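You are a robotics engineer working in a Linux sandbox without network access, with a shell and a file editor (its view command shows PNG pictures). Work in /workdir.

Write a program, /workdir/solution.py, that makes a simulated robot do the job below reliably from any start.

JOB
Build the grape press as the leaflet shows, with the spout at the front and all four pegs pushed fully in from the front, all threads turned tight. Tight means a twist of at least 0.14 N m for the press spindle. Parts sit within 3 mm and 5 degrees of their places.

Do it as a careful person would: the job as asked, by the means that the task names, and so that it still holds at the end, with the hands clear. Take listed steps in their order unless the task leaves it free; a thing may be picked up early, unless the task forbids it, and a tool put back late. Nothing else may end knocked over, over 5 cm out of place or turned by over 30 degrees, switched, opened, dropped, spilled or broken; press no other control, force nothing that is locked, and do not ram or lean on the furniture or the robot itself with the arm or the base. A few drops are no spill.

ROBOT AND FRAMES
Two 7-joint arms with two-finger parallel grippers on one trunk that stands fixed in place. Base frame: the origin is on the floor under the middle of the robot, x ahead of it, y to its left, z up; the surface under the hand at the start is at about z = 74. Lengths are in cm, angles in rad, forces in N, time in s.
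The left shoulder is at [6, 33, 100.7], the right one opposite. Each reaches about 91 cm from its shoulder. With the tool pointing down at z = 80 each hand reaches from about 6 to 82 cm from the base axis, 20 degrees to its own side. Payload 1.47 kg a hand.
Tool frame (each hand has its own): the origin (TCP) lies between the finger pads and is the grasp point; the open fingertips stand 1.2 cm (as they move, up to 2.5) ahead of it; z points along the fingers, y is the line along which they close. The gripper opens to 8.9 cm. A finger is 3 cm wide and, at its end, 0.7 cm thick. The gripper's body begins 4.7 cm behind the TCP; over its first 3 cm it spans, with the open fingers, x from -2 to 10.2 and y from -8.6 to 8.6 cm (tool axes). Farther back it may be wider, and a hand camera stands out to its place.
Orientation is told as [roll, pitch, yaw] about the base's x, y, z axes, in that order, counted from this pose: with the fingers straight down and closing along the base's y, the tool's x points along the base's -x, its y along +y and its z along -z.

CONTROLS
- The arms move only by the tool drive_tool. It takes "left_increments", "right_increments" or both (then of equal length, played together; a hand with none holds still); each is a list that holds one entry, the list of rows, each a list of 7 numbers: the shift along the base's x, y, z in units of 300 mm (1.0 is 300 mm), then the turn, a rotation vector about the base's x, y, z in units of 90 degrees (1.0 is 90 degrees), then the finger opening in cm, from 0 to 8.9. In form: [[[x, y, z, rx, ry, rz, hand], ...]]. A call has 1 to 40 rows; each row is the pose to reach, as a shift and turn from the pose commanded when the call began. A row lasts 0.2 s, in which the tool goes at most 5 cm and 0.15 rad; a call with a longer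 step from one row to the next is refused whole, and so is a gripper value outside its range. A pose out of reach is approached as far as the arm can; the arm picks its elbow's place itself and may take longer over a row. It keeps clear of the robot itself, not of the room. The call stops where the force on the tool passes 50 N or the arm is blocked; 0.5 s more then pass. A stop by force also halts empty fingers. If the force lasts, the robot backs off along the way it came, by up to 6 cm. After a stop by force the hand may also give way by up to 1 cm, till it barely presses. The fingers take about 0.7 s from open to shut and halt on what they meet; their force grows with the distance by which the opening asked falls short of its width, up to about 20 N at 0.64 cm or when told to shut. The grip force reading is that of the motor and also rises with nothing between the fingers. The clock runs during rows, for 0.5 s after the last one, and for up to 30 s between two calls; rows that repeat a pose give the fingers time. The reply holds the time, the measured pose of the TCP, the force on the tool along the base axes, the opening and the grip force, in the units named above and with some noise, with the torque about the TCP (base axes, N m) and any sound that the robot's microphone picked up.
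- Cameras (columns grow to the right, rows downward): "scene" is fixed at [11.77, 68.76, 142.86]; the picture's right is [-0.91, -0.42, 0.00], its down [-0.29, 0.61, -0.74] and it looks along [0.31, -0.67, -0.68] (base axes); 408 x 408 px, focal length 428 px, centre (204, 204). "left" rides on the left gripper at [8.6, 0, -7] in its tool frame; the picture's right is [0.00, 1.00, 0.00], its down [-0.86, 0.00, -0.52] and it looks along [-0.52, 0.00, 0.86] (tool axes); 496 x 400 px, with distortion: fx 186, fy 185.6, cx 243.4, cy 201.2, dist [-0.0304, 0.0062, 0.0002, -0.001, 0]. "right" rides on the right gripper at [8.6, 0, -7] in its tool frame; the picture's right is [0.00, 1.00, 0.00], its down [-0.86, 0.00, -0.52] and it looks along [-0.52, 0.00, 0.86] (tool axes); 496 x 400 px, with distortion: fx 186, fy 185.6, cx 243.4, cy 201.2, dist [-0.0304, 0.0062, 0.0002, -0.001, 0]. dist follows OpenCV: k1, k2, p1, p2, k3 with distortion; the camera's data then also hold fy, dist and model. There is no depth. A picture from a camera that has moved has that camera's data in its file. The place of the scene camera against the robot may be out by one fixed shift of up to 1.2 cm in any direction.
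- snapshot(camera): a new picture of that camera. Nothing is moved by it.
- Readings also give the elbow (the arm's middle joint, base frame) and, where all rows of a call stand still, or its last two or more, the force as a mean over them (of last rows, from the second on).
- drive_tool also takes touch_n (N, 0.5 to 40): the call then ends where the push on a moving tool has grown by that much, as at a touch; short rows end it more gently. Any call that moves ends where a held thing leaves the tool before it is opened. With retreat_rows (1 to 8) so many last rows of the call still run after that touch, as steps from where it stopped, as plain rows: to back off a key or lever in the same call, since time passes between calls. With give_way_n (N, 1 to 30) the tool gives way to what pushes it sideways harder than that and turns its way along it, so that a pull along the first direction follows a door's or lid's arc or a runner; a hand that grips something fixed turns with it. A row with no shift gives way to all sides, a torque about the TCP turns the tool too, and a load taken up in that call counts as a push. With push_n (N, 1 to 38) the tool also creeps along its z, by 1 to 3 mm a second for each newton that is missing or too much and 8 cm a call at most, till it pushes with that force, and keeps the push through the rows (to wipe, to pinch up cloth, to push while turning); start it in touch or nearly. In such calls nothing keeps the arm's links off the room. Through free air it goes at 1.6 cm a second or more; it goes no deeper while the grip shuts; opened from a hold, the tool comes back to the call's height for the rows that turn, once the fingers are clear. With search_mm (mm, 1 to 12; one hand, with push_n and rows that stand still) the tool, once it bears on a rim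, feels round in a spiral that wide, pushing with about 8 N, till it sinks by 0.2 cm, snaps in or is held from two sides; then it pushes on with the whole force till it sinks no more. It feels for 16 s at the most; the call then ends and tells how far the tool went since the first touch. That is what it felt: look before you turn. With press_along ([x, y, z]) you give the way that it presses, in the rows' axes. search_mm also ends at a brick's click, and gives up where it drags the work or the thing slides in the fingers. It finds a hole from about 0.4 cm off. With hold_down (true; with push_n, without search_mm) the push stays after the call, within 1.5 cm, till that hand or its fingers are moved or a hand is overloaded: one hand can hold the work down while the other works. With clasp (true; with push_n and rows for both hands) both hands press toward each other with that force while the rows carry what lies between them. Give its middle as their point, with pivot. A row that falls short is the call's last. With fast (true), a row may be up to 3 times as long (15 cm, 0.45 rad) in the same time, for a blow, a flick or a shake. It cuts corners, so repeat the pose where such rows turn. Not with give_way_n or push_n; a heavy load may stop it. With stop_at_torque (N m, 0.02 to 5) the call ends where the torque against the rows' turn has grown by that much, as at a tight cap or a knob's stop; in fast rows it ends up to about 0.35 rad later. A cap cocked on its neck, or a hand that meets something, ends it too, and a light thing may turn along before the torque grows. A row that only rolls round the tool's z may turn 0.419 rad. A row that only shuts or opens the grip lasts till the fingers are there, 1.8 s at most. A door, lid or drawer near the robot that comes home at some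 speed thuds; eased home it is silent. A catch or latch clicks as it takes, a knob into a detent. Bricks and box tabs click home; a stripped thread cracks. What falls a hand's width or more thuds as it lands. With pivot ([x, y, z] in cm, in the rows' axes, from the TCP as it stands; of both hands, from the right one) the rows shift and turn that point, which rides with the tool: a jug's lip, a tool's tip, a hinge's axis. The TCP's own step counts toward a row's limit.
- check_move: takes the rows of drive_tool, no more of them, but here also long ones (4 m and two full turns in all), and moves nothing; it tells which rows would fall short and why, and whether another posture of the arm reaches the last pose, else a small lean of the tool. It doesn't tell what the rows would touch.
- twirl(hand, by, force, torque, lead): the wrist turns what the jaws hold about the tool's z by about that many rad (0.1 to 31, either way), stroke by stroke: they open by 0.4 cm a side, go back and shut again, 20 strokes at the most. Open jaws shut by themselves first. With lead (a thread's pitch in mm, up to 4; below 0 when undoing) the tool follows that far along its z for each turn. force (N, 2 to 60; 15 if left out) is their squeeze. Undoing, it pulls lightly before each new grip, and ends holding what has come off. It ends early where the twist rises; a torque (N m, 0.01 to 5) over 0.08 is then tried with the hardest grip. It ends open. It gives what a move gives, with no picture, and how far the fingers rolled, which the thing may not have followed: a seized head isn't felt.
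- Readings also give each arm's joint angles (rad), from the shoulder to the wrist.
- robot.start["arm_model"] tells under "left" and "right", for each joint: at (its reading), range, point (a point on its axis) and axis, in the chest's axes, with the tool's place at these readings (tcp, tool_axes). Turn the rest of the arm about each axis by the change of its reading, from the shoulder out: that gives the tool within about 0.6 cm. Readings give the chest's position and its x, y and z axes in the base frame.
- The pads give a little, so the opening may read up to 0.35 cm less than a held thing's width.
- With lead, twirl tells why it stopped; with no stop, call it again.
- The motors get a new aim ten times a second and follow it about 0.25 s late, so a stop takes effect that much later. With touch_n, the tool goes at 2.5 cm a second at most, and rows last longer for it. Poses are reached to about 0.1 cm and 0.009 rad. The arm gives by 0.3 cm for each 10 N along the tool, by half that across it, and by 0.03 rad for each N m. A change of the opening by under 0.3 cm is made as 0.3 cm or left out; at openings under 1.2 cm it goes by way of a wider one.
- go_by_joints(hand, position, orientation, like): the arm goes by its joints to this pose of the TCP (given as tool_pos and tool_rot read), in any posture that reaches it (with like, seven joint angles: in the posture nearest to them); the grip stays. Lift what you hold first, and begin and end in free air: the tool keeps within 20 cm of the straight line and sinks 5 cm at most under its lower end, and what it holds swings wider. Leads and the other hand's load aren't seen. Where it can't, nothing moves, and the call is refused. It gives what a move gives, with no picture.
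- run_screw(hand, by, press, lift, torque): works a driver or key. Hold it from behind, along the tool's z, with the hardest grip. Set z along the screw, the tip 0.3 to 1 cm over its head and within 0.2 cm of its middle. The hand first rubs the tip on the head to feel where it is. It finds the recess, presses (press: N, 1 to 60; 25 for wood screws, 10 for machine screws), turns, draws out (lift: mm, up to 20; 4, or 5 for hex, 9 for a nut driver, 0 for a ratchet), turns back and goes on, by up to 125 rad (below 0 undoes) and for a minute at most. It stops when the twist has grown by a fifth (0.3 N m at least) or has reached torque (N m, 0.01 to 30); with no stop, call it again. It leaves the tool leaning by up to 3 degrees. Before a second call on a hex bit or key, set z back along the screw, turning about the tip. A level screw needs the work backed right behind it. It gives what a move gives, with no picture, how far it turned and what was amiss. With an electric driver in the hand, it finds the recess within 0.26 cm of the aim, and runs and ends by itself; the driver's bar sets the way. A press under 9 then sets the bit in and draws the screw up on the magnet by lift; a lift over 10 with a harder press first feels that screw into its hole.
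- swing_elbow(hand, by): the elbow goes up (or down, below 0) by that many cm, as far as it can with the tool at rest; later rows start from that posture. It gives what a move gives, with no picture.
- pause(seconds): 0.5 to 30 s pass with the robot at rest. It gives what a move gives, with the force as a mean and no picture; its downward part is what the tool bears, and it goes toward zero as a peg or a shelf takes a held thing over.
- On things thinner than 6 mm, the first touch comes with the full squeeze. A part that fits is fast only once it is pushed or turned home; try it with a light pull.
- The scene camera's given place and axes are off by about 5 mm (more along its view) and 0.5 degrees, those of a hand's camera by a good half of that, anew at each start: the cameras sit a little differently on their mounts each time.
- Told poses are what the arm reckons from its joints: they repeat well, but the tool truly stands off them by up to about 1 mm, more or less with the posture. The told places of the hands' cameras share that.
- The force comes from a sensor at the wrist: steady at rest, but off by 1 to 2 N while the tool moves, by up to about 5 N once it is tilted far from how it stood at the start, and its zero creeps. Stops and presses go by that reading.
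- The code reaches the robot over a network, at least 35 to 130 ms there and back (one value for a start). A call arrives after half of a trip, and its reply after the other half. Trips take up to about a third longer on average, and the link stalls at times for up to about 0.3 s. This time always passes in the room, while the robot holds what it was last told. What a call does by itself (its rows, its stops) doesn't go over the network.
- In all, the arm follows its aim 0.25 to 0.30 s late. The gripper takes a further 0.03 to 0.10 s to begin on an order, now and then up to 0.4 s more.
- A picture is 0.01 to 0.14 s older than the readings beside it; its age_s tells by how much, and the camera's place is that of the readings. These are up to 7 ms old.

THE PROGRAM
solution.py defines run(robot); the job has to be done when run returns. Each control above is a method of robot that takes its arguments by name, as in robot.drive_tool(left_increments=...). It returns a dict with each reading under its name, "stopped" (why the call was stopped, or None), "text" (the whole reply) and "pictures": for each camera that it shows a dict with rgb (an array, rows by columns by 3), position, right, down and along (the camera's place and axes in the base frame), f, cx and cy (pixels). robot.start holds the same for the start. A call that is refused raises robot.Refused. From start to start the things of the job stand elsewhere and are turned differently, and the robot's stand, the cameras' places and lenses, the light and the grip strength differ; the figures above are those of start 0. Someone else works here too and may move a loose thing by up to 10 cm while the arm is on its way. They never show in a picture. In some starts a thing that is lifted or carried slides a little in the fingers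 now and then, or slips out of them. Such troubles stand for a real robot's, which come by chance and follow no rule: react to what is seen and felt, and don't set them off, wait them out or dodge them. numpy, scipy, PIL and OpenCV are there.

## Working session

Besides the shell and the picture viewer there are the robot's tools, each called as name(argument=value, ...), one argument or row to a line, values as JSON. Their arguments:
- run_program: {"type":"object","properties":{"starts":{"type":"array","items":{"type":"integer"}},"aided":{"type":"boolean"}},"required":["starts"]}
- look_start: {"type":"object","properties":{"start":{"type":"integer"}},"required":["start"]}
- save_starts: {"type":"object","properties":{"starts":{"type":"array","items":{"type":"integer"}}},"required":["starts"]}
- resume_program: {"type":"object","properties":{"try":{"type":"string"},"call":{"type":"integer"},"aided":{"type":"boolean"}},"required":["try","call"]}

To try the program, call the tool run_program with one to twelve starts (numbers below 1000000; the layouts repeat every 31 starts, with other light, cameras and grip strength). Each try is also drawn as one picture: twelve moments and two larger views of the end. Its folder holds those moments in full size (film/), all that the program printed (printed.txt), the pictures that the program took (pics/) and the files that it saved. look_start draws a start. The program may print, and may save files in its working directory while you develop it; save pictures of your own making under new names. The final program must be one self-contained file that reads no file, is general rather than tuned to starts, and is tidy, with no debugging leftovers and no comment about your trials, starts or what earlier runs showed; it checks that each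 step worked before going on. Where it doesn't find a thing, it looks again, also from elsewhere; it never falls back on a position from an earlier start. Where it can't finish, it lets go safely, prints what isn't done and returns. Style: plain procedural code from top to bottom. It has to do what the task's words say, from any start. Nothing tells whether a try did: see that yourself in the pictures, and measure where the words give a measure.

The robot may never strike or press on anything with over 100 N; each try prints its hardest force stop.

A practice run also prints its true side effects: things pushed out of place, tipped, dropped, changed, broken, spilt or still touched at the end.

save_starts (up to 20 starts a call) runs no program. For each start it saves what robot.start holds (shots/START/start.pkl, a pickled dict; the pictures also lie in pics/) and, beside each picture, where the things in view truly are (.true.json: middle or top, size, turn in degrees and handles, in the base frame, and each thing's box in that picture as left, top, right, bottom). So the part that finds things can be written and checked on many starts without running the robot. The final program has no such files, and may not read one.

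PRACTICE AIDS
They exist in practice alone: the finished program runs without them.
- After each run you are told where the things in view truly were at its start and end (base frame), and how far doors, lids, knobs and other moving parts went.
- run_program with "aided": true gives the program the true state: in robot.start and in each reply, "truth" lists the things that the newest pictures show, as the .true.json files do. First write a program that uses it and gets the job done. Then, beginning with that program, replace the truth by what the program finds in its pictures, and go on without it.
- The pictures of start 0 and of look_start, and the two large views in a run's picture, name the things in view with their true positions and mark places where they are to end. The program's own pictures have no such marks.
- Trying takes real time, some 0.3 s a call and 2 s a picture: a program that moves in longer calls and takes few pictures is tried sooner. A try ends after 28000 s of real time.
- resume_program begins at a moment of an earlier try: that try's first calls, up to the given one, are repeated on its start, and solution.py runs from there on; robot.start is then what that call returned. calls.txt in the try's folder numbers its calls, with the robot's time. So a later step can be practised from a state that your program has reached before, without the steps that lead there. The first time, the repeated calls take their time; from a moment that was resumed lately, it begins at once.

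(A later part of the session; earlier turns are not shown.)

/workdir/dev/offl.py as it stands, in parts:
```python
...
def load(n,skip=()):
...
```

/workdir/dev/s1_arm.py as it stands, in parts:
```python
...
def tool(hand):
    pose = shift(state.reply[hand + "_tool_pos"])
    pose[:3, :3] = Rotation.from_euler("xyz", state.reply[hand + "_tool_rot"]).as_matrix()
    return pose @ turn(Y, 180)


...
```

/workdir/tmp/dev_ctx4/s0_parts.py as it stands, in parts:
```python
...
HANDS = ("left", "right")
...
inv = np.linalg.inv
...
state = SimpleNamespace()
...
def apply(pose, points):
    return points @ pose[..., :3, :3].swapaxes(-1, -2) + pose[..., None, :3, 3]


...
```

```bash
cd /workdir/dev; cat s4_plan.py
```

```text
# ---------------------------------------------------------------- planning how to take and place a part

GAP, TIGHT_GAP = 1.6, 0.9  # how much wider than a part the fingers open, where there is room and where there is little
STANDOFF = 7.0  # how far back the hand halts to look at a part
LIFTS = [4 * Z] + [apply(turn(Z, yaw), np.array([aside, 0, up]))[0] for aside, up in ((2, 4), (4, 3), (5, 1.2))
                   for yaw in range(0, 360, 30)]
HOVER = 2.5  # how far short of touching a part halts before it is put in
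PEG_OUT = 2.2  # how far a peg is left sticking out before it is pushed home
DOWN = turn(Y, 180)


def grips(frame, width, tilts=(0,), depths=(0,), cost=0.0):
    """Ways to grip a part at a frame of its own, along whose z the fingers point and along whose y they close."""
    return [SimpleNamespace(pose=frame @ turn(Y, tilt) @ turn(Z, flip) @ shift((depth - fingertip(width)) * Z),
                            width=width, openings=(width + GAP, width + TIGHT_GAP), cost=cost + max(depths) - depth)
            for tilt, flip, depth in product(tilts, (0, 180), depths)]


def unhindered(kind, candidates):
    """The grips in which only the pads touch the part."""
    return [grip for grip in candidates
            if distance_to(SHAPES[kind], apply(grip.pose, hand_points(grip.width + 0.6)[0])).min() > 0.2]


WALL = DOWN @ turn(Z, 90)
HUB_GRIPS = grips(shift(7.6 * Z) @ WALL, 3.2)
GRIPS = {
    "pan": [grip for angle in (0, 67, -67, 113, -113) for grip in grips(
        turn(Z, angle) @ shift((6.3, 0, 0.75)) @ turn(Y, 8.5) @ WALL, 0.5, cost=abs(angle) / 200)],
    "basket": grips(shift((4.7, 0, 5.5)) @ WALL, 1.07) + grips(shift((4.7, 0, 5.5)) @ WALL, 1.07, (-20, 20), cost=1.5),
    "plate": grips(shift(1.6 * Z) @ DOWN, 3.15) + grips(shift(2.0 * Z) @ DOWN, 3.15, (20,), cost=1.5),
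    "block": grips(shift(0.5 * Z) @ DOWN, 4.2) + grips(shift(0.9 * Z) @ DOWN, 4.2, (20,), cost=1.5),
    "post": unhindered("post", [grip for z in (0, 2.2, 4.4) for spin, width in ((0, 3.6), (90, 3.2)) for grip in grips(
        shift(z * Z) @ turn(Z, spin), width, range(15, 181, 15), (1.0, 0.6, 0.2), z / 15)]),
    "peg": [grip for z in (-1.3, -1.7, -2.1) for grip in grips(shift(z * Z), 1.8, (45, 60, 75, 90), (0.7, 0.4), -1.3 - z)],
    "beam": [grip for y in (0, 2.5, 5) for grip in grips(
        shift((0, y, 1.8)) @ WALL, 4.8, (-30, -15, 0, 15, 30), (1.0, 0.2), y / 4)],
    "spindle": HUB_GRIPS + unhindered("spindle", [
        grip for z in (4.7, 5.4) for spin in (0, 8, -8, 16, -16, 30, -30, 90) for grip in grips(
            shift(z * Z) @ turn(Z, spin), 2.05, (75, 90, 105, 120, 135), (0.8, 0.55, 0.35), 1.0)]),
}
PUSHES = [SimpleNamespace(pose=shift(-2 * Z) @ turn(Y, tilt) @ shift((1.5, 0, -fingertip(0))) @ turn(Z, flip),
                          openings=(0, 0), cost=abs(tilt - 40) / 40) for tilt in (25, 40, 55, 70) for flip in (0, 180)]
TWINS = {**ALIKE, **{kind: [turn(Z, angle) for angle in range(0, 360, 15)] for kind in ROUND}}


def goal_at(pose, depth=0.0, way=-Z):
    """A place for a part: on the table, or so deep in a seat that it enters along this way."""
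    return SimpleNamespace(pose=pose, depth=depth, way=way, snug=depth > 0)


def sits_at(thing, goal):
    """Whether the part is in this seat; a peg may be more or less far in."""
    along = (middle(thing) - middle(new_thing(thing.kind, goal.pose))) @ goal.way
    along = np.clip(along, -1.2, PEG_OUT) * (thing.kind == "peg")
    return near(thing.kind, thing.pose, shift(along * goal.way) @ goal.pose, 0.45, 7 if thing.kind in ("peg", "spindle") else 3.5)


def hand_room(chains, openings, things):
    """The room to spare round the open hand on its way along each chain of three tool poses."""
    spare = np.full(len(chains), 1.0)
    for opening in set(openings):
        points, pads = hand_points(opening)
        for share, end in ((0, 0), *product((0.35, 1), (0, 2))):
            clear = (spare > 0) & (openings == opening)
            poses = (1 - share) * chains[clear, 1] + share * chains[clear, end]
            spare[clear] = np.minimum(spare[clear], room(apply(poses, points), pads, things) + share * 0.2)
    return spare


def workable(options, hands, things):
    """For each option and hand that can follow its chain of tool poses clear of the things, a costed copy."""
    options = [option for option in options if option.chain[1][2, 2] < 0.1]
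    if not options:
        return []
    state.idle = state.parked
    chains = np.array([option.chain for option in options])
    wide, narrow = np.transpose([option.grip.openings for option in options])
    nearby = [t for t in things if norm(chains[:, 1, :3, 3] - middle(t), axis=1).min() < SIZE[t.kind] + 28]
    spare = hand_room(chains, wide, nearby)
    tight = spare <= 0
    openings = np.where(tight, narrow, wide)
    spare[tight] = hand_room(chains[tight], openings[tight], nearby).clip(None, 0.1)
    found = []
    for hand in hands:
        wrists = chains[:, 1, :3, 3] - 25 * chains[:, 1, :3, 2]
        chosen = np.flatnonzero((spare > 0) & (norm(wrists - state.arms[hand].points[1], axis=1) < 73))
        if len(chosen):
            for k, joints, cost in zip(chosen, *postures(hand, chains[chosen], things)):
                cost += 1.5 * (1 - spare[k]) ** 2 + (1 + chains[k, 1, 2, 2]) ** 2 + 0.7 * tight[k]
                cost += 2 * sum(np.abs((pose - chains[k, 1]) * (6, 6, 6, 1)).max() < 1 for pose in state.shunned)
                if np.isfinite(cost):
                    found.append(SimpleNamespace(**vars(options[k]), hand=hand, joints=joints, opening=openings[k], cost=cost))
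    return found


def leans_on(other, thing):
    return not other.fitted and not near(other.kind, other.pose, at_rest(other), 0.6, 6) \
        and distance_to(thing.shape, apply(inv(thing.pose) @ other.pose, skin(other.shape, 0.5))).min() < 0.4


def ways_to_take(thing, things, candidates=None):
    """The ways in which a hand can come to the part, grip it and lift it."""
    if any(other.kind in ("post", "spindle") and middle(other)[2] > middle(thing)[2] and leans_on(other, thing)
           for other in things):
        return []
    lift = next((lift for lift in LIFTS if not in_the_way(
        thing, [shift(share * lift) @ thing.pose for share in (0.4, 0.7, 1.0, 1.3)], things)), None)
    for rolls in ((0,), (-12, 12))[:1 + (thing.kind == "post")]:  # the fingers roll a post square as they shut
        options = []
        for grip, twin, roll in product(candidates or GRIPS[thing.kind], TWINS[thing.kind], rolls):
            pose = thing.pose @ twin @ turn(Z, roll) @ grip.pose
            if lift is not None and abs(pose[2, 1]) < 0.7:
                options.append(SimpleNamespace(grip=grip, twin=twin @ turn(Z, roll),
                                               chain=[pose @ shift(-STANDOFF * Z), pose, shift(lift) @ pose]))
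        takes = workable(options, HANDS, things)
        if takes:
            break
    return takes


def ways_to_place(kind, takes, goals, things):
    """The ways in which the hands, with the grips of these takes, can put the part in and draw back."""
    options = []
    for grip, twin, goal in product({id(take.grip): take.grip for take in takes}.values(), TWINS[kind], goals):
        pose = goal.pose @ twin @ grip.pose
        options.append(SimpleNamespace(grip=grip, twin=twin, goal=goal, chain=[
            shift(-(goal.depth + HOVER) * goal.way) @ pose, pose, pose @ shift(-STANDOFF * Z)]))
    return workable(options, {take.hand for take in takes}, things)


def ways_to_push(peg, home, back):
    """The ways in which shut fingers can push the peg home, from that far back and with room beyond; the best first."""
    options = []
    for push, twin in product(PUSHES, TWINS["peg"]):
        pose = home @ twin @ push.pose
        start, beyond = (shift(along * home[:3, 2]) @ pose for along in (-back, 0.6))
        options.append(SimpleNamespace(grip=push, home=pose, chain=[start, beyond, start @ shift(-4 * Z)]))
    return sorted(workable(options, HANDS, obstacles(peg)), key=effort)


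def viewpoints(hand, thing, former):
    """Postures in which the hand's camera sees much of the thing, from another side than the former place; the best first."""
    points = apply(thing.pose, np.random.default_rng(0).permutation(skin(thing.shape, 0.5))[:50])
    target = middle(thing)
    tools = np.array([pointing_down(target, yaw, tilt) @ turn(Z, roll) @ shift(-(back + SIZE[thing.kind] / 2) * Z)
                      for yaw, tilt, roll, back in product(range(0, 360, 30), (15, 40), range(0, 360, 90), (12, 20))])
    tools = tools[room(apply(tools, hand_points(0)[0]), hand_points(0)[1], obstacles()) > 2]
    joints, costs = postures(hand, tools[:, None], obstacles()) if len(tools) else (np.zeros((0, 1, 7)), [])
    screens = [t for t in obstacles(thing) if norm(middle(t) - target) < SIZE[t.kind] + 8]
    found = []
    for pose, posture, cost in zip(tools, joints[:, 0], costs):
        if cost < 2:
            eye = apply(pose, CAMERA)[0]
            share = 1 - np.any([np.zeros(len(points))] + [hidden(screen, eye, points) for screen in screens], axis=0).mean()
            aside = norm(np.cross(eye - target, former - target)) / norm(eye - target) / norm(former - target)
            detour = cost + 0.5 * np.abs(posture - measured_joints(hand)).sum()
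            found.append((share * (0.2 + aside) / norm(eye - target) / (4 + detour), posture))
    return [posture for _, posture in sorted(found, key=lambda item: -item[0])]


def effort(way):
    """The cost of a way, with that of getting there from the arm's present posture."""
    return way.cost + way.grip.cost + 0.15 * np.abs(way.joints[0] - measured_joints(way.hand)).sum()


def in_the_way(thing, poses, things):
    """Whether the part, in these poses, would run deeper into one of the things than it seems to be now."""
    surface = skin(thing.shape, 0.8)
    points = np.array([apply(pose, surface) for pose in [thing.pose, *poses]])
    gaps = [distance_to(t.shape, apply(inv(t.pose), points)).min(axis=1) for t in things]
    return any(gap[1:].min() < min(0, gap[0] - 0.05) for gap in gaps)


def plan_transfer(thing, goals, things):
    """The best way to take the part and the way to put it in at one of the goals; None if there is none."""
    goals = [goal for goal in goals if not in_the_way(
        thing, [shift(-back * goal.way) @ goal.pose for back in np.linspace(0, goal.depth + HOVER, 5)],
        [t for t in things if not t.fitted])]
    takes = ways_to_take(thing, things) if goals else []
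    pairs = [(take.cost + place.cost + take.grip.cost + 0.1 * np.abs(take.joints[2] - place.joints[0]).sum(), take, place)
             for place in ways_to_place(thing.kind, takes, goals, things) for take in takes
             if take.hand == place.hand and take.grip is place.grip]
    for cost, take, place in sorted(pairs, key=lambda pair: pair[0])[:12]:
        load = SimpleNamespace(thing=thing, pose=inv(take.grip.pose))
        if route(take.hand, take.joints[2], place.joints[0], take.grip.width, load, things):
            return SimpleNamespace(thing=thing, take=take, place=place, goals=goals, cost=cost)
    return None


def free_spots(thing):
    """Spots on the table with room round them for the part, the best first."""
    spots = np.array([(x, y, TABLE + 2) for x in range(30, 72, 3) for y in range(-60, 61, 3)])
    spare = np.min([distance_to(t.shape, apply(inv(t.pose), spots)) for t in obstacles(thing)] + [over_table(spots) + 2], axis=0)
    spare -= SIZE[thing.kind]
    ahead = apply(inv(fitted("base")[0].pose), spots)
    usable = (spare > 1) & ((ahead[:, 0] > 0) | (np.abs(ahead[:, 1]) > POST_Y + SIZE[thing.kind] + 5))
    worth = spare.clip(None, 7) - 0.08 * norm(spots - middle(thing), axis=1) - 0.1 * np.abs(spots[:, 0] - 50)
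    chosen = []
    for spot in spots[usable][np.argsort(-worth[usable])]:
        if all(norm(spot - other) > 10 for other in chosen):
            chosen.append(spot)
    return chosen


def resting_places(thing):
    """For each of a few free spots, the poses in which the part can be put down there."""
    rest = at_rest(thing)
    rest = shift((*-apply(rest, np.mean(bounds(thing.shape), axis=0))[0, :2], 0)) @ rest
    yaws = (0,) if thing.kind in ("basket", "plate", "block") else range(0, 360, 45)
    return [[shift((*spot[:2], 0)) @ turn(Z, yaw) @ rest for yaw in yaws] for spot in free_spots(thing)[:4]]


def plan_aside(thing, goals=()):
    """A plan to put the part down on a free spot; with goals, such that it can be taken on to one of them."""
    things = obstacles(thing)
    if not ways_to_take(thing, things):
        return None
    for poses in resting_places(thing):
        poses = [pose for pose in poses if not goals or plan_transfer(new_thing(thing.kind, pose), goals, things)]
        plan = plan_transfer(thing, [goal_at(pose) for pose in poses], things)
        if plan:
            return plan
    return None


def plan_step(parts, goals):
    """A plan to put one of the parts in or, failing that, one that makes way for it or gives a better hold on it."""
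    plans = [plan for plan in (plan_transfer(part, goals, obstacles(part)) for part in parts) if plan]
    if plans:
        return min(plans, key=lambda plan: plan.cost)
    for part in parts:
        sites = np.array([middle(part)] + [goal.pose[:3, 3] for goal in goals])
        for other in obstacles(part):
            if other.kind in PARTS and not other.fitted and distance_to(other.shape, apply(inv(other.pose), sites)).min() < 16:
                plan = plan_transfer(part, goals, obstacles(part, other)) and plan_aside(other)
                if plan:
                    return plan
    return next(filter(None, (plan_aside(part, goals) for part in parts)), None)


def fitted(kind):
    return [thing for thing in state.things if thing.kind == kind and thing.fitted]


def loose(kind):
    return [thing for thing in state.things if thing.kind == kind and not thing.fitted]


def places(kind):
    """The places on the press, as far as it is built, where the next part of this kind may go."""
    base = fitted("base")[0].pose

    def centred(host, height, share):
        """The place at this height, moved from the base's axis toward that of the host by a share."""
        axes = [thing.pose[:3, 3] + thing.pose[:3, 2] * (TABLE + height - thing.pose[2, 3]) / thing.pose[2, 2]
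                for thing in fitted(host)]
        return shift((*share * (np.mean(axes, axis=0) - base[:3, 3])[:2], height)) @ base

    if kind == "post":
        goals = [goal_at(base @ shift((0, s * POST_Y, 12.2)), 3.5) for s in BOTH]
    elif kind == "peg":
        level = fitted("beam")[0].pose @ shift(1.8 * Z) if fitted("beam") else base @ shift(4.2 * Z)
        level = level @ turn(Z, 180 * (level[0, 0] < 0))
        goals = [goal_at(level @ shift((-2.4 - PEG_OUT, s * POST_Y, 0)) @ LYING, 3.2, level[:3, 0]) for s in BOTH]
    else:
        host, height, share, depth = {"pan": ("base", 6.0, 0, 1.5), "basket": ("pan", 6.4, 0.3, 2.0),
                                      "plate": ("basket", 11.6, 0.5, 2.6), "block": ("plate", 15.0, 0.9, 1.2),
                                      "beam": ("post", 18.4, 0.7, 3.5), "spindle": ("beam", 20.3, 1, 2.0)}[kind]
        goals = [goal_at(centred(host, height, share), depth)]
    if kind == "spindle":
        goals = [goal_at(goals[0].pose @ turn(Z, yaw), goals[0].depth) for yaw in range(0, 180, 30)]
    return [goal for goal in goals if not any(near(kind, goal.pose, t.pose, 4, 181) for t in fitted(kind))]


def boxed_in(steps):
    """The parts that will be hard to get at when their turn comes, because of the press as it will then stand."""
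    things, found = state.things, []
    state.things = [SimpleNamespace(**vars(thing), real=thing) for thing in things]
    for kind in steps:
        parts = loose(kind)
        if not parts:
            break
        if kind in ("post", "beam", "spindle"):
            fixed = [t for t in obstacles() if t.fitted or t.kind not in PARTS]
            found += [part.real for part in parts if not any(take.cost < 2.5 for take in ways_to_take(part, fixed))]
        parts[0].pose, parts[0].fitted = places(kind)[0].pose, True
    state.things = things
    return found
```

```bash
cd /workdir/dev; cat s5_do.py; cat debug.py; cat offl.py
```

```text
# ---------------------------------------------------------------- checking by eye

SURVEY = ((50, 60, 90, 30), (28, 44, 270, 15), (50, 45, 270, 15), (62, 30, 270, 30), (50, 30, 300, 30),
          (38, 30, 180, 30), (38, 15, 180, 30), (50, 15, 180, 30), (62, 15, 60, 30), (28, 12, 90, 15))
NEAR_REACHES, FAR_REACHES = (5, 4, 3, 2.5), (14, 10, 8, 6, 4, 3, 2.5, 2.5)


def survey():
    """Looks over the whole table with both hand cameras, each time from other places, and takes stock."""
    views, varied = [], np.sin(2.2 * state.surveys)
    for hand in HANDS:
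        make_way_for(hand)
        set_fingers(hand, 0)
        for x, y, yaw, tilt in SURVEY:
            pose = pointing_down((x + 3 * varied, SIDE[hand] * (y - 4 * varied), 106), SIDE[hand] * yaw + 25 * varied, tilt)
            if go_to(hand, pose) or go_to(hand, shift(8 * Z) @ pose):
                views.append(snapshot(hand))
    take_stock(views)
    for base in loose("base"):
        base.pose, base.fitted = base.pose @ turn(Z, 180 * (base.pose[0, 0] < 0)), True
    state.surveys, state.stale = state.surveys + 1, False


def forget(thing):
    """Gives up on the thing's place, so that it will be looked for anew."""
    state.things = [t for t in state.things if t is not thing]
    state.lost, state.stale = state.lost[-2:] + [thing], True


def refit(thing, views, narrow, wide):
    """Fits the thing to the pictures, by the wide belief only where that does clearly better; gives its likeness."""
    results = []
    for thing.pose, belief, reaches, bonus in ((thing.pose, narrow, NEAR_REACHES, 1.25), (thing.pose, wide, FAR_REACHES, 1)):
        fit([thing], views, [belief], reaches)
        results.append((likeness(thing, views), bonus, thing.pose))
    merit, _, thing.pose = max(results, key=lambda result: result[0] * result[1])
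    return merit


def vanished(thing, view):
    """Whether the picture shows bare table where the thing is thought to be."""
    points = apply(thing.pose, skin(grown(thing.shape, -0.2), 0.6) * 1.0)
    points = points[(pixel_index(view, points) > 0) & (norm(points - view.place, axis=1) < 50)]
    for other in obstacles(thing):
        points = points[~hidden(other, camera(view)[1], points)]
    return len(points) > 25 and colours(view)["table"][pixel_index(view, points)].mean() > 0.6


def look(hand):
    """A new picture, in which it is also checked that nothing has been moved away."""
    view = snapshot(hand)
    for thing in state.things:
        if not thing.fitted and not any(load and load.thing is thing for load in state.load.values()) and vanished(thing, view):
            forget(thing)
    return view


def check_on(hand, thing):
    """Looks from two sides at a part that has just been let go of; tells whether it is about where it was left."""
    views = [look(hand)]
    set_fingers(hand, 0)
    if any(travel(hand, posture) for posture in viewpoints(hand, thing, views[0].place)[:4]):
        views.append(look(hand))
    thing.merit = refit(thing, views, thing.belief + leeway(0.2, 1.5), thing.belief)
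    if thing.merit < PLAUSIBLE:
        forget(thing)
    return thing.merit >= PLAUSIBLE


# ---------------------------------------------------------------- taking and placing

PECKS = ((0, 0), (0.25, 0), (-0.25, 0), (0, 0.25), (0, -0.25), (0.5, 0), (-0.5, 0))


def holding(hand):
    width = state.load[hand].width
    return abs(state.reply[hand + "_grip_width"] - width) < min(0.45, width / 2)


def come_to(way, opening):
    """Brings a hand, opened so far, to the first pose of a way."""
    if not make_way_for(way.hand):
        return False
    set_fingers(way.hand, opening)
    return travel(way.hand, way.joints[0], way.chain[0])


def draw_back(hand, opening):
    set_fingers(hand, opening)
    state.load[hand] = None
    move(hand, tool(hand) @ shift(-STANDOFF * Z), 1.5)


def pick_up(thing, take):
    """Looks at the part from close by, grips it and lifts it; tells whether the hand holds it."""
    hand = take.hand
    if not come_to(take, take.opening):
        state.shunned.append(take.chain[1])
        return False
    view = look(hand)
    if refit(thing, [view], thing.belief + leeway(0.25, 1.5), thing.belief) < PLAUSIBLE:
        forget(thing)
    pose = thing.pose @ take.twin @ take.grip.pose
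    if state.stale or np.abs((pose - take.chain[1]) * (8, 8, 8, 1)).max() > 0.6:
        return False
    if move(hand, pose @ shift(-4.5 * Z)) and move(hand, pose, 0.5, touch_n=6):
        set_fingers(hand, 0)
        state.load[hand] = SimpleNamespace(thing=thing, pose=inv(take.grip.pose), width=take.grip.width)
        if holding(hand):
            move(hand, take.chain[2] @ inv(take.chain[1]) @ pose, 1.0)
            return True
    draw_back(hand, take.opening)
    state.shunned.append(pose)
    state.stale = True
    return False


def feel_in(hand, goal, pose):
    """Moves the tool gently to the pose and a little beyond; gives how far short of it the part met something."""
    beyond = 0 if state.load[hand].thing.kind == "peg" and goal.snug else 0.7
    for force in (4, 12):
        free = move(hand, shift(beyond * goal.way) @ pose, 0.2, touch_n=force)
        short = (pose[:3, 3] - tool(hand)[:3, 3]) @ goal.way
        if short < 0.3 or goal.snug and short > goal.depth - 0.7 or not holding(hand):
            break
    return -np.inf if free and beyond else short


def insert(hand, goal, pose):
    """Puts the part in its seat; where it meets a rim, it tries next to it. Tells whether it may be let go of."""
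    across = np.cross(goal.way, tool(hand)[:3, 1])
    across /= norm(across)
    for a, b in PECKS:
        end = shift(a * across + b * np.cross(goal.way, across)) @ pose
        before = shift(-(goal.depth + 0.6) * goal.way) @ end
        move(hand, before, 0.7, touch_n=5)
        short = feel_in(hand, goal, end)
        if not holding(hand) or not goal.snug or -1 < short < max(0.35, goal.depth - 2):
            return True
        move(hand, before, 1.0)
        if short < -1:
            break
    return False


def deliver(hand, goals):
    """Carries the part in the hand to one of the goals and puts it in; gives the way by which that was done."""
    load = state.load[hand]
    grip = SimpleNamespace(pose=inv(load.pose), openings=(load.width + GAP, load.width + TIGHT_GAP), cost=0)
    ways = ways_to_place(load.thing.kind, [SimpleNamespace(hand=hand, grip=grip)], goals, obstacles(load.thing))
    way = next((way for way in sorted(ways, key=effort)[:6] if holding(hand) and travel(hand, way.joints[0], way.chain[0])), None)
    if way is None or not holding(hand):
        return None
    if insert(hand, way.goal, way.chain[1]):
        return way
    move(hand, way.chain[0], 1.0)
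    state.shunned.append(way.chain[1])
    return None


def put_back(take):
    """Puts the part in the hand down where it was taken or, failing that, right below."""
    hand = take.hand
    pose = take.chain[1] if travel(hand, take.joints[2], take.chain[2]) else shift((TABLE - tool(hand)[2, 3]) * Z) @ tool(hand)
    if holding(hand):
        feel_in(hand, goal_at(pose), pose)
    state.shunned.append(pose)


def transfer(plan):
    """Carries out a plan; gives the goal at which the part has been left, if it is in a seat."""
    thing, hand = plan.thing, plan.take.hand
    if not pick_up(thing, plan.take):
        return None
    way = deliver(hand, plan.goals)
    if way is None and holding(hand):
        put_back(plan.take)
    if way is None and not holding(hand):
        state.load[hand] = None
        forget(thing)
        return None
    if way:
        thing.pose, thing.belief = way.goal.pose, ANYHOW if way.goal.snug else ON_TABLE
    draw_back(hand, (way or plan.take).opening)
    if way and way.goal.snug and thing.kind == "peg":
        return way.goal
    return way.goal if check_on(hand, thing) and way and way.goal.snug and sits_at(thing, way.goal) else None


# ---------------------------------------------------------------- pegs and spindle

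def push_home(peg, goal):
    """Pushes a peg that sticks in its hole fully in; tells whether it is felt to stand fast there."""
    home = goal.pose @ shift(PEG_OUT * Z)
    for _ in range(3):
        push = next((push for push in ways_to_push(peg, home, PEG_OUT + 2)[:6] if come_to(push, 0)), None)
        if push is None:
            break
        shorts = []
        while len(shorts) < 4 and (len(shorts) < 2 or shorts[-2] - shorts[-1] > 0.08):
            move(push.hand, shift(1.4 * goal.way) @ push.home, 0.15, touch_n=38 if shorts else 28)
            shorts.append((push.home[:3, 3] - tool(push.hand)[:3, 3]) @ goal.way)
        move(push.hand, push.chain[0], 1.0)
        if abs(shorts[-1]) < 0.4:
            peg.pose = home
            return True
        state.shunned.append(push.chain[1])
    return False


def twist(hand):
    return state.reply[hand + "_torque"][2]


def clockwise(hand, angle, step):
    """Rows that turn the tool clockwise, seen from above."""
    count = int(np.clip(np.ceil(abs(angle) / step), 1, 40))
    return [[0, 0, 0, 0, 0, -angle * k / count / (np.pi / 2), state.opening[hand]] for k in range(1, count + 1)]


def wrist_play(hand):
    """How far the wrist, pointing down, can still roll against and with the clock."""
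    arm, joints = state.arms[hand], measured_joints(hand)
    play = np.array([joints[6] - arm.low[6], arm.high[6] - joints[6]]) - 0.2
    return play if forward(hand, joints[None])[1][0, 6, 2] < 0 else play[::-1]


def tighten():
    """Screws the spindle down by its hub, half a turn at a time; tells whether it ended tight."""
    spindle, nut = fitted("spindle")[0], fitted("beam")[0].pose[:2, 3]
    takes = sorted(ways_to_take(spindle, obstacles(spindle), HUB_GRIPS), key=effort)
    hand = next((take.hand for take in takes if come_to(take, take.opening)), None)
    if hand is None:
        return False
    for _ in range(20):
        refit(spindle, [look(hand)], leeway((0.1, 0.1, 0.15), (1, 1, 3)), leeway((0.2, 0.2, 0.6), (2, 2, 20)))
        above = shift((*nut, spindle.pose[2, 3] + STANDOFF)) @ turn(Z, np.degrees(np.arctan2(*spindle.pose[1::-1, 0])))
        above = above @ HUB_GRIPS[0].pose
        back = wrist_play(hand)[0]
        roll = (back + turn_between(above, tool(hand))[2]) % np.pi - back
        drive(hand, clockwise(hand, roll, 0.4))
        above = min((above, above @ turn(Z, 180)), key=lambda pose: norm(turn_between(pose, tool(hand))))
        if move(hand, shift(-3.5 * Z) @ above) and move(hand, shift(-STANDOFF * Z) @ above, 0.5, touch_n=6):
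            idle = twist(hand)
            set_fingers(hand, 0)
            start = tool(hand)
            if abs(state.reply[hand + "_grip_width"] - HUB_GRIPS[0].width) > 0.45:
                break
            if drive(hand, clockwise(hand, min(np.pi, wrist_play(hand)[1]), 0.2), push_n=4, stop_at_torque=0.1):
                while twist(hand) - idle < TIGHT and wrist_play(hand)[1] > 0.15:
                    if drive(hand, clockwise(hand, 0.15, 0.02), stop_at_torque=max(0.05, TIGHT + 0.03 - twist(hand) + idle)) \
                            and twist(hand) - idle < 0.05:
                        break
            spindle.pose = tool(hand) @ inv(start) @ spindle.pose
            tight = twist(hand) - idle >= TIGHT
            draw_back(hand, HUB_GRIPS[0].openings[0])
            if tight:
                return True
        else:
            move(hand, above)
    draw_back(hand, HUB_GRIPS[0].openings[0])
    return False


# ---------------------------------------------------------------- the job

TIGHT = 0.28  # N m, twice what is asked


def begin(robot):
    """Reads the robot's state and takes both arms to the sides."""
    state.robot, state.reply = robot, robot.start
    state.arms = {hand: read_arm(hand) for hand in HANDS}
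    state.opening = {hand: 0.0 for hand in HANDS}
    state.load = {hand: None for hand in HANDS}
    state.mounts = {hand: np.zeros(6) for hand in HANDS}
    state.things, state.lost, state.clutter, state.shunned = [], [], [UNSEEN], []
    state.table, state.surveys, state.stale = None, 0, True
    for hand in HANDS:
        pose = tool(hand)
        move(hand, shift((0, SIDE[hand] * max(0, 34 - SIDE[hand] * pose[1, 3]), 108 - pose[2, 3])) @ pose)
    for hand in HANDS:
        park(hand)
    state.parked = arms_now()


def add_part(steps):
    """Does the first of these steps; tells whether the part is in its place."""
    kind = steps[0]
    for _ in range(10):
        if state.stale or not loose(kind) or not fitted("base"):
            survey()
            state.stale = bool(missing()) and state.surveys < 3
            if fitted("base") and not state.stale:
                for plan in filter(None, map(plan_aside, boxed_in(steps))):
                    transfer(plan)
            continue
        goals = places(kind)
        part, goal = next(((part, goal) for part in loose(kind) for goal in goals if sits_at(part, goal)), (None, None))
        if part is None:
            plan = plan_step(loose(kind), goals)
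            state.stale = plan is None
            part, goal = plan and plan.thing, plan and transfer(plan)
        if goal and (kind != "peg" or push_home(part, goal)):
            part.fitted = True
            return True
        if goal:
            forget(part)
    return False


def run(robot):
    begin(robot)
    done = 0
    while done < len(STEPS) and add_part(STEPS[done:]):
        done += 1
    if done < len(STEPS):
        print("Not done: fitting", ", ".join(STEPS[done:]), "and tightening the spindle.")
    elif not tighten():
        print("Not done: the spindle isn't tight.")
    else:
        print("The press is built.")
    for hand in HANDS:
        park(hand)


# ---- DEBUG
import time as _time, pickle as _pickle, functools as _ft
np.set_printoptions(precision=2, suppress=True, linewidth=170)
_N={'must pan':'pan','grape basket':'basket','pressing plate':'plate','thrust block':'block','press beam':'beam','press post':'post','walnut peg':'peg','press spindle':'spindle'}
_D=SimpleNamespace(truth=None,n=0,calls=0,log=open('log.txt','w'),last=None)
def _log(*a):
    print('%4.0f c%d'%(state.reply['t'],_D.calls),*a,file=_D.log,flush=True)
def _err(th):
    ts=[t for t in _D.truth or [] if _N.get(t['name'])==th.kind]
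    if not ts: return ''
    t=min(ts,key=lambda t:norm(middle(th)-t['centre']));return 'err%s t%s'%(middle(th)-t['centre'],t.get('tilt'))
class _R:
    def __init__(s,r): s.r=r;s.start=r.start;s.Refused=r.Refused
    def __getattr__(s,n):
        def f(**k):
            _D.calls+=1
            try: o=getattr(s.r,n)(**k)
            except s.r.Refused as e: _log('REFUSED',n,str(e)[:200]);raise
            if n=='snapshot': _D.truth=(o.get('truth') or [])+((_D.truth or []) if getattr(_D,'sn',0)==_D.calls-1 else []);_D.sn=_D.calls;_D.last=o['pictures']
            else:
                x=[l for l in o['text'].split('\n') if any(w in l.lower() for w in('sound','short','heard','thud','click','felt','left the','sank','crack'))]
                if o['stopped'] and 'as was asked' not in o['stopped'] or x: _log('   ~',n,{a:b for a,b in k.items() if 'incr' not in a and a not in('position','orientation','like')},str(o['stopped'])[:90],[l[:170] for l in x],'F',[o[h+'_wrist_force'] for h in HANDS if h in str(list(k)[0])+str(k.get('hand'))])
            return o
        return f
def _wrap(name,before=None,after=None):
    f=globals()[name]
    def g(*a,**k):
        c=before(*a) if before else None;t=_time.time();r=f(*a,**k)
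        if after: after(r,c,_time.time()-t,*a)
        return r
    globals()[name]=g
def _td(p): return 'tilt%.0f dir%.0f cam%s'%(np.degrees(np.arccos(np.clip(-p[2,2],-1,1))),np.degrees(np.arctan2(p[1,2],p[0,2])),p[:3,0].round(1))
def _dump(tag,**k):
    _D.n+=1;_pickle.dump(dict(tag=tag,things=[(t.kind,t.pose,t.fitted,t.belief) for t in state.things],clutter=[(t.kind,t.pose) for t in state.clutter],mounts=state.mounts,tints=state.tints,table=state.table,truth=_D.truth,reply={a:b for a,b in state.reply.items() if a!='pictures'},**k),open('d%03d_%s.pkl'%(_D.n,tag),'wb'))
def _snap(r,c,dt,hand): r.raw=(hand,_D.last[hand],{a:b for a,b in state.reply.items() if a!='pictures'},_D.truth)
_wrap('snapshot',after=_snap)
def _refit(r,c,dt,th,views,a,b):
    _dump('fit_'+th.kind,views=[v.raw for v in views],start=c,end=th.pose,kind=th.kind,beliefs=(a,b))
    cc=np.mean(bounds(th.shape),axis=0)
    _log('   fit#%d'%_D.n,th.kind,'m%.2f'%r,'moved',(apply(th.pose,cc)-apply(c,cc))[0],np.degrees(turn_between(c,th.pose)).round(1),_err(th))
_wrap('refit',lambda th,*a:th.pose,_refit)
def _stock(r,c,dt,views):
    _dump('stock',views=[v.raw for v in views]);_log('STOCK#%d'%_D.n,len(views),'%.0fs'%dt,'missing',missing(),' '.join('%s%s%.2f'%(t.kind,middle(t).round(0)[:2],t.merit) for t in state.things if not t.fitted))
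_wrap('take_stock',after=_stock)
_wrap('plan_step',after=lambda r,c,dt,parts,g:_log('PLAN',parts[0].kind,'%.0fs'%dt,r and (r.thing.kind,middle(r.thing).round(0),r.take.hand,round(r.cost,1),_td(r.take.chain[1]),_td(r.place.chain[1]),'' if r.place.goal.snug else 'ASIDE')) or (r is None and _dump('noplan')))
_wrap('boxed_in',after=lambda r,c,dt,s:r and _log('BOXED',[t.kind for t in r]))
_wrap('pick_up',after=lambda r,c,dt,th,tk:_log('  pick',th.kind,r,'w',state.reply[tk.hand+'_grip_width']))
_wrap('insert',after=lambda r,c,dt,h,g,p:_log('  insert',r,'off',tool(h)[:3,3]-p[:3,3],'F',state.reply[h+'_wrist_force'],'w',state.reply[h+'_grip_width']))
_wrap('sits_at',after=lambda r,c,dt,th,g:norm(middle(th)-g.pose[:3,3])<9 and _log('  sits',r,np.round(offset(th.kind,th.pose,g.pose),2)))
_wrap('push_home',after=lambda r,c,dt,p,h:_log('  home',r,_D.push));_D.push=[]
_wrap('move',after=lambda r,c,dt,h,p,*a:a==(0.15,) and _D.push.append(round(float(tool(h)[0,3]-p[0,3]+1.4),2)))
_wrap('ways_to_push',before=lambda *a:_D.push.clear())
_wrap('forget',after=lambda r,c,dt,th:_log('  FORGET',th.kind,middle(th).round(0)))
_wrap('put_back',before=lambda t:_log('  PUT BACK'))
_wrap('feel_in',after=lambda r,c,dt,h,g,p:_log('   feel %.2f'%r,state.reply[h+'_wrist_force']))
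_wrap('hop',after=lambda r,c,dt,h,q,*a:np.abs((measured_joints(h)-q)@np.array([[1,0,1,0,0,0,0],[0,1,0,0,0,0,0],[0,0,0,1,0,0,0],[0,0,0,0,0,1,0],[0,0,0,0,1,0,1]]).T).max()>.25 and _log('  HOP OFF',q,measured_joints(h)))
_wrap('travel',after=lambda r,c,dt,*a:r or _log('  TRAVEL FAILED',a[0],a[1]))
_wrap('draw_back',before=lambda h,o:fitted('spindle') and _log('  twist',state.reply[h+'_torque'],'z',tool(h)[2,3].round(2),'J7',measured_joints(h)[6]))
def _inhand(tag,hand):
    ld=state.load[hand]
    if not ld: return
    v=snapshot(hand);th=ld.thing;old=th.pose;th.pose=tool(hand)@ld.pose;ts=[t for t in v.raw[3] or [] if _N.get(t['name'])==th.kind]
    _dump(tag+'_'+th.kind,views=[v.raw],end=th.pose,kind=th.kind)
    if ts:
        t=min(ts,key=lambda t:norm(middle(th)-t['centre']))
        _log('   INHAND#%d'%_D.n,tag,(t['centre']-middle(th))@tool(hand)[:3,:3],'tilt %s/%.0f'%(t.get('tilt'),np.degrees(np.arccos(th.pose[2,2].clip(-1,1)))))
    th.pose=old
_wrap('insert',before=lambda h,g,p:_inhand('hover',h))
_wrap('deliver',before=lambda h,g:_inhand('lift',h))
def _held(r,c,dt,h):
    if state.load[h] and not hasattr(state.load[h],'seen'): state.load[h].seen=1;_inhand('grip',h)
_wrap('holding',after=_held)
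_run=run
def run(robot):
    t=_time.time()
    try: _run(_R(robot))
    finally: _log('END real %.0f'%(_time.time()-t))
import pickle,sys,time
for f in('s0_parts','s1_arm','s2_see','s3_find','s4_plan','s5_do'): exec(compile(open(f'/workdir/dev/{f}.py').read(),f,'exec'))
def load(n,skip=()):
    sh=pickle.load(open(f'/workdir/data/s{n}.pkl','rb'))
    state.mounts={h:np.zeros(6) for h in HANDS};state.things=[];state.lost=[];state.clutter=[];views=[];truth={}
    for k,(h,p,r,t) in enumerate(sh):
        for x in t or []: truth[(x['name'],tuple(x['centre']))]=x
        if k%10 in skip: continue
        state.reply=r;v=read_view(h,p);v.rgb=p['rgb'];views.append(v)
    state.tints={h:table_tint([v for v in views if v.hand==h]) for h in HANDS}
    return views,list(truth.values())
NAMES={'must pan':'pan','grape basket':'basket','pressing plate':'plate','thrust block':'block','press beam':'beam','press post':'post','walnut peg':'peg','press spindle':'spindle','peg holder':'peg holder','post holder':'post holder','press leaflet':'leaflet'}
PAINT=dict(table=(128,128,128),maple=(120,255,255),oak=(0,140,255),walnut=(20,50,110),red=(0,0,255),paper=(255,255,255),steel=(255,200,120),floor=(180,130,200),clay=(255,0,255),green=(0,200,0),dark=(90,0,0))
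def paint(v):
    return (sum(colours(v)[n].astype(np.float32)[:,None]*np.float32(c) for n,c in PAINT.items()).reshape(*v.free.shape,3)*(0.4+0.6*v.free[...,None])).astype(np.uint8)
def overlay(v,things,s=2):
    im=cv2.resize(v.rgb[:,:,::-1],None,fx=s,fy=s,interpolation=cv2.INTER_CUBIC).copy()
    im[cv2.resize((~v.free).astype(np.uint8),None,fx=s,fy=s,interpolation=0)>0]//=np.uint8([1,2,2])
    for t in things:
        p,n=visible_edges(v,t)
        for q in project(v,apply(t.pose,p))[0]: cv2.circle(im,(int(((q[0]+.5)*s-.5)*16),int(((q[1]+.5)*s-.5)*16)),14,(255,255,0),-1,cv2.LINE_AA,4)
    return im
def mont(ims,cols,out='/workdir/tmp/a.png'):
    ims=list(ims)
    while len(ims)%cols: ims.append(np.zeros_like(ims[0]))
    cv2.imwrite(out,np.vstack([np.hstack(ims[i:i+cols]) for i in range(0,len(ims),cols)]))
def truth_of(kind,tr): return [t for t in tr if NAMES.get(t['name'])==kind]
def err(thing,tr):
    ts=truth_of(thing.kind,tr)
    if not ts: return np.zeros(3)*np.nan,None
    t=min(ts,key=lambda t:norm(middle(thing)-t['centre']))
    return middle(thing)-t['centre'],t
def yaw_of(p): return np.degrees(np.arctan2(p[1,0],p[0,0]))
np.set_printoptions(precision=2,suppress=True,linewidth=160)
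LAYOUTS=(0,1,4,6,7,9,12,16,18,21,25,30)
def load_fit(n):
    V,tr=load(n);ths,state.mounts,state.table=pickle.load(open(f'/workdir/data/fit{n}.pkl','rb'))
    state.things=[new_thing(k,p) for k,p in ths];return V,tr
def crop(v,th,size=300,half=None,things=None):
    c,l=project(v,middle(th)[None]);r=(half or SIZE[th.kind]*1.05)*v.focal[0]/l[0,2];s=size/2/r
    M=np.float32([[s,0,size/2-s*c[0,0]],[0,s,size/2-s*c[0,1]]])
    im=cv2.warpAffine(v.rgb[:,:,::-1],M,(size,size),flags=cv2.INTER_CUBIC)
    m=cv2.warpAffine((~v.free).astype(np.uint8),M,(size,size),flags=0);im[m>0]//=np.uint8([1,2,2])
    for t in [th] if things is None else things:
        p,n=visible_edges(v,t)
        if not len(p): continue
        q=project(v,apply(t.pose,p))[0];o,st=find_edges(v,q,n,3)
        for a,g in zip(q@M[:,:2].T+M[:,2],st*np.exp(-(o/1.2)**2)): cv2.circle(im,(int(a[0]*16),int(a[1]*16)),18,(255,255,0) if g>.5 else (255,0,255),-1,cv2.LINE_AA,4)
    return im
def load_stock(n):
    V,tr=load(n);ths,state.mounts,state.table,state.clutter=pickle.load(open(f'/workdir/data/stock{n}.pkl','rb'))
    state.things=[new_thing(k,p) for k,p,a in ths]
    for t,(k,p,a) in zip(state.things,ths): t.belief=ANYHOW if a else ON_TABLE;t.merit=.6
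    return V,tr
def fake_robot():
    st=pickle.load(open('/workdir/shots/0/start.pkl','rb'));state.robot=SimpleNamespace(start=st);state.reply=st
    state.arms={h:read_arm(h) for h in HANDS};state.idle={h:np.full((1,3),999.) for h in HANDS};state.load={h:None for h in HANDS};state.shunned=[];state.lost=[]
    state.parked={h:postures(h,pointing_down((24,SIDE[h]*80,112),180+SIDE[h]*69)[None,None],[])[0][0,0] for h in HANDS}
    state.pq=state.parked;state.idle=state.parked={h:skeleton(h,state.parked[h][None])[1][0] for h in HANDS}
def load_world(n):
    ths,state.mounts,state.table,state.clutter=pickle.load(open(f'/workdir/data/stock{n}.pkl','rb'))
    state.things=[new_thing(k,p) for k,p,a in ths];b=state.things[0];b.fitted=True;b.pose=b.pose@turn(Z,180*(b.pose[0,0]<0));fake_robot()
def tdesc(p): return 'tilt%3.0f dir%4.0f cam%s'%(np.degrees(np.arccos(np.clip(-p[2,2],-1,1))),np.degrees(np.arctan2(p[1,2],p[0,2])),p[:3,0].round(1))
ORDER=("pan","basket","plate","block","post","post","peg","peg","beam","peg","peg","spindle")
def advance(k):
    for kind in ORDER[:k]:
        th=[x for x in state.things if x.kind==kind and not x.fitted][0];th.pose=places(kind)[0].pose@(shift(2.2*Z) if kind=='peg' else SAME);th.fitted=True
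def limiter(pose,width,things):
    pts,pads=hand_points(width+GAP);P=apply(pose,pts)
    c=[((P[:,2]-TABLE-pads).min(),'table'),(room(P+0,pads,[]),'clutter/table')]+[((distance_to(t.shape,apply(inv(t.pose),P))-pads).min(),t.kind) for t in things]
    return min(c,key=lambda x:x[0])
def why(options,things,hands=HANDS,top=4):
    options=[o for o in options if o.chain[1][2,2]<.1]
    L=[min([limiter(p,o.grip.width,things) for p in o.chain[:]],key=lambda x:x[0]) for o in options]
    ok=[o for o,l in zip(options,L) if l[0]>0]
    print('    options',len(options),'clear',len(ok),'best',[(round(float(l[0]),2),l[1],tdesc(o.chain[1])) for l,o in sorted(zip(L,options),key=lambda x:-x[0][0])[:top]])
    if ok: print('    ik',{h:int(np.isfinite(postures(h,np.array([o.chain for o in ok]),things)[1]).sum()) for h in hands})
def diagnose(thing,goals,things=None):
    global workable
    things=obstacles(thing) if things is None else things;w=workable
    def spy(o,h,t):
        why(o[::max(1,len(o)//1500)],t,h);r=w(o,h,t);print('    workable',len(r));return r
    workable=spy
    print('  plan',bool(plan_transfer(thing,goals,things)));workable=w
import glob
def load_dump(run,n):
    f=glob.glob(f'/workdir/runs/{run}/d{n:03d}_*.pkl')[0];d=pickle.load(open(f,'rb'));fake_robot()
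    state.things=[]
    for k,p,ft,b in d['things']:
        t=new_thing(k,p);t.fitted=ft;t.belief=b;t.merit=.6;state.things.append(t)
    state.clutter=[new_thing(k,p) for k,p in d['clutter']];state.mounts=d['mounts'];state.tints=d['tints'];state.table=d['table']
    V=[]
    for h,p,r,t in d.get('views',[]):
        state.reply=r;v=read_view(h,p);v.rgb=p['rgb'];v.truth=t;V.append(v)
    state.reply=d['reply'];state.opening={h:state.reply[h+'_grip_width'] for h in HANDS}
    th=None
    if 'end' in d: th=min(state.things,key=lambda t:np.abs(t.pose-d['end']).sum())
    return d,V,th
```

```bash
cd /workdir; ls runs | tail -12; ls runs/024_start0 | head -30; cat > tmp/b1.py <<'E'
exec(open('/workdir/dev/offl.py').read())
for n in (0,1,4,6):
    sh=pickle.load(open(f'/workdir/data/s{n}.pkl','rb'))
    for hand in HANDS:
        A=[];B=[];RR=[]
        for h,p,r,t in sh:
            if h!=hand: continue
            state.reply=r;T=tool(h)
            loc=apply(inv(T),np.array(p['position']))[0]
            R=np.array([p['right'],p['down'],p['along']])@T[:3,:3]
            RR.append(R)
            A.append(np.c_[T[:3,:3],np.eye(3)]);B.append(np.array(p['position'])-T[:3,3])
        A=np.vstack(A);B=np.concatenate(B)
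        x=np.linalg.lstsq(A,B,rcond=None)[0]
        x0=np.linalg.lstsq(A[:,:3],B,rcond=None)[0]
        RR=Rotation.from_matrix(np.array(RR));m=RR.mean()
        print(n,hand,x.round(3),'res',(A@x-B).std().round(4),'| no world',x0.round(3),(A[:,:3]@x0-B).std().round(4),'rot sd',np.degrees((RR*m.inv()).as_rotvec().std(axis=0)).round(3))
print(sh[0][1].keys(), {k:v for k,v in sh[0][1].items() if k!='rgb'})
print(sh[0][2])
E
python3 tmp/b1.py
```

```text
023_start0
023_start7
024_start0
024_start1
024_start2
024_start3
024_start4
024_start5
024_start6
024_start7
024_start8
024_start9
calls.txt
d001_stock.pkl
d002_fit_pan.pkl
d003_grip_pan.pkl
d004_lift_pan.pkl
d005_hover_pan.pkl
d006_fit_pan.pkl
d007_fit_basket.pkl
d008_grip_basket.pkl
d009_lift_basket.pkl
d010_hover_basket.pkl
d011_fit_basket.pkl
d012_fit_plate.pkl
d013_grip_plate.pkl
d014_lift_plate.pkl
d015_hover_plate.pkl
d016_fit_plate.pkl
d017_fit_block.pkl
d018_grip_block.pkl
d019_lift_block.pkl
d020_hover_block.pkl
d021_fit_block.pkl
d022_fit_post.pkl
d023_grip_post.pkl
d024_lift_post.pkl
d025_hover_post.pkl
d026_fit_post.pkl
d027_fit_spindle.pkl
d028_grip_spindle.pkl
d029_lift_spindle.pkl
0 left [ 8.61  0.   -7.    0.11  0.07 -0.04] res 0.0231 | no world [ 8.62 -0.   -6.95] 0.0507 rot sd [0.05 0.07 0.04]
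0 right [ 8.65  0.01 -7.04  0.1   0.04 -0.05] res 0.0153 | no world [ 8.64 -0.01 -6.98] 0.0446 rot sd [0.04 0.04 0.04]
1 left [ 8.65 -0.01 -7.05  0.06 -0.1  -0.1 ] res 0.0209 | no world [ 8.61  0.01 -6.96] 0.0667 rot sd [0.05 0.05 0.04]
1 right [ 8.63  0.01 -7.   -0.02 -0.11  0.  ] res 0.0169 | no world [ 8.64  0.03 -7.  ] 0.0489 rot sd [0.05 0.04 0.05]
4 left [ 8.65  0.01 -7.08  0.03 -0.1  -0.13] res 0.0211 | no world [ 8.6   0.03 -6.97] 0.0592 rot sd [0.13 0.06 0.04]
4 right [ 8.65  0.01 -7.07 -0.01 -0.08 -0.07] res 0.0275 | no world [ 8.62  0.03 -7.  ] 0.0455 rot sd [0.11 0.06 0.04]
6 left [ 8.65 -0.01 -7.05 -0.1  -0.01 -0.09] res 0.0186 | no world [ 8.6  -0.02 -6.98] 0.048 rot sd [0.01 0.06 0.05]
6 right [ 8.66  0.   -7.06 -0.08  0.02 -0.07] res 0.0124 | no world [ 8.61  0.01 -7.01] 0.0457 rot sd [0.04 0.05 0.05]
dict_keys(['position', 'right', 'down', 'along', 'f', 'cx', 'cy', 'fy', 'dist', 'model', 'age_s', 'rgb']) {'position': array([ 49.88,  55.93, 116.31]), 'right': array([-1.,  0., -0.]), 'down': array([0.  , 1.  , 0.02]), 'along': array([ 0.  ,  0.02, -1.  ]), 'f': 186.0, 'cx': 243.4, 'cy': 201.2, 'fy': 185.6, 'dist': array([-0.03,  0.01,  0.  , -0.  ,  0.  ]), 'model': 'radial', 'age_s': 0.048}
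{'stopped': None, 'text': 't: 22.1\nleft_tool_pos: [50.02, 59.95, 105.96]\nleft_tool_rot: [-0.005, 0.52, 1.567]\nleft_wrist_force: [0.3, -0.3, -0.3]\nleft_torque: [0.01, 0.03, -0.04]\nleft_grip_width: 0.0\nleft_grip_force: 22.7\nleft_joint angles: [-0.77, 0.428, 0.04, 1.234, 0.379, 1.824, -2.272]\nleft_elbow: [18.28, 44.6, 125.19]\nright_tool_pos: [24.0, -80.01, 112.0]\nright_tool_rot: [-0.002, 0.0, 1.941]\nright_wrist_force: [0.1, 0.1, -0.1]\nright_torque: [-0.02, 0.01, 0.0]\nright_grip_width: 0.0\nright_grip_force: 22.7\nright_joint angles: [-1.171, 0.11, -0.038, 1.471, 0.005, 1.562, -0.009]\nright_elbow: [9.12, -40.78, 129.3]\nchest position: [-0.0, -0.01, 100.69]\nchest axes: [[1.0, -0.0001, 0.0], [0.0001, 1.0, 0.0], [0.0, 0.0, 1.0]]', 't': 22.1, 'left_tool_pos': [50.02, 59.95, 105.96], 'left_tool_rot': [-0.005, 0.52, 1.567], 'left_wrist_force': [0.3, -0.3, -0.3], 'left_torque': [0.01, 0.03, -0.04], 'left_grip_width': 0.0, 'left_grip_force': 22.7, 'left_joint angles': [-0.77, 0.428, 0.04, 1.234, 0.379, 1.824, -2.272], 'left_elbow': [18.28, 44.6, 125.19], 'right_tool_pos': [24.0, -80.01, 112.0], 'right_tool_rot': [-0.002, 0.0, 1.941], 'right_wrist_force': [0.1, 0.1, -0.1], 'right_torque': [-0.02, 0.01, 0.0], 'right_grip_width': 0.0, 'right_grip_force': 22.7, 'right_joint angles': [-1.171, 0.11, -0.038, 1.471, 0.005, 1.562, -0.009], 'right_elbow': [9.12, -40.78, 129.3], 'chest position': [-0.0, -0.01, 100.69], 'chest axes': [[1.0, -0.0001, 0.0], [0.0001, 1.0, 0.0], [0.0, 0.0, 1.0]], 'truth': [{'name': 'must pan', 'centre': [38.5, -13.5, 75.0], 'size': [13.2, 15.7, 2.0], 'yaw': -82.0, 'tilt': 0, 'foot_top_z': [74.0, 76.0]}, {'name': 'grape basket', 'centre': [49.7, -31.2, 77.7], 'size': [10.4, 10.4, 7.5], 'yaw': -147.0, 'tilt': 0, 'foot_top_z': [74.0, 81.5]}, {'name': 'pressing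 plate', 'centre': [35.0, -29.9, 76.1], 'size': [8.5, 8.5, 4.2], 'yaw': -66.0, 'tilt': 0, 'foot_top_z': [74.0, 78.2]}, {'name': 'thrust block', 'centre': [72.1, -38.9, 75.2], 'size': [4.3, 4.3, 2.4], 'yaw': -99.0, 'tilt': 0, 'foot_top_z': [74.0, 76.4]}, {'name': 'press beam', 'centre': [47.7, 49.0, 75.9], 'size': [27.4, 4.8, 3.8], 'yaw': 178.0, 'tilt': 0, 'foot_top_z': [74.0, 77.8]}, {'name': 'press post', 'centre': [48.2, 37.7, 83.7], 'size': [3.6, 3.2, 19.4], 'yaw': -108.0, 'tilt': 0, 'foot_top_z': [74.0, 93.4]}, {'name': 'walnut peg', 'centre': [38.5, 28.2, 76.5], 'size': [1.8, 1.8, 7.6], 'yaw': -110.0, 'tilt': 90, 'foot_top_z': [75.4, 77.5]}, {'name': 'walnut peg', 'centre': [35.3, 19.5, 76.5], 'size': [1.8, 1.8, 7.6], 'yaw': -110.0, 'tilt': 90, 'foot_top_z': [75.4, 77.5]}, {'name': 'press post', 'centre': [62.5, 3.9, 78.9], 'size': [3.6, 3.2, 19.4], 'yaw': 113.0, 'tilt': 65, 'foot_top_z': [73.0, 84.8]}, {'name': 'walnut peg', 'centre': [36.9, 23.8, 76.5], 'size': [1.8, 1.8, 7.6], 'yaw': -110.0, 'tilt': 90, 'foot_top_z': [75.4, 77.5]}, {'name': 'walnut peg', 'centre': [33.8, 15.2, 76.5], 'size': [1.8, 1.8, 7.6], 'yaw': -110.0, 'tilt': 90, 'foot_top_z': [75.4, 77.5]}, {'name': 'press spindle', 'centre': [61.3, -8.6, 75.3], 'size': [11.6, 3.2, 9.7], 'yaw': 121.0, 'tilt': 84, 'foot_top_z': [73.3, 77.4]}, {'name': 'post holder', 'centre': [59.5, 32.0, 75.9], 'size': [23.0, 8.0, 3.8], 'yaw': -90.0, 'tilt': 0, 'foot_top_z': [74.0, 77.8]}]}
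```

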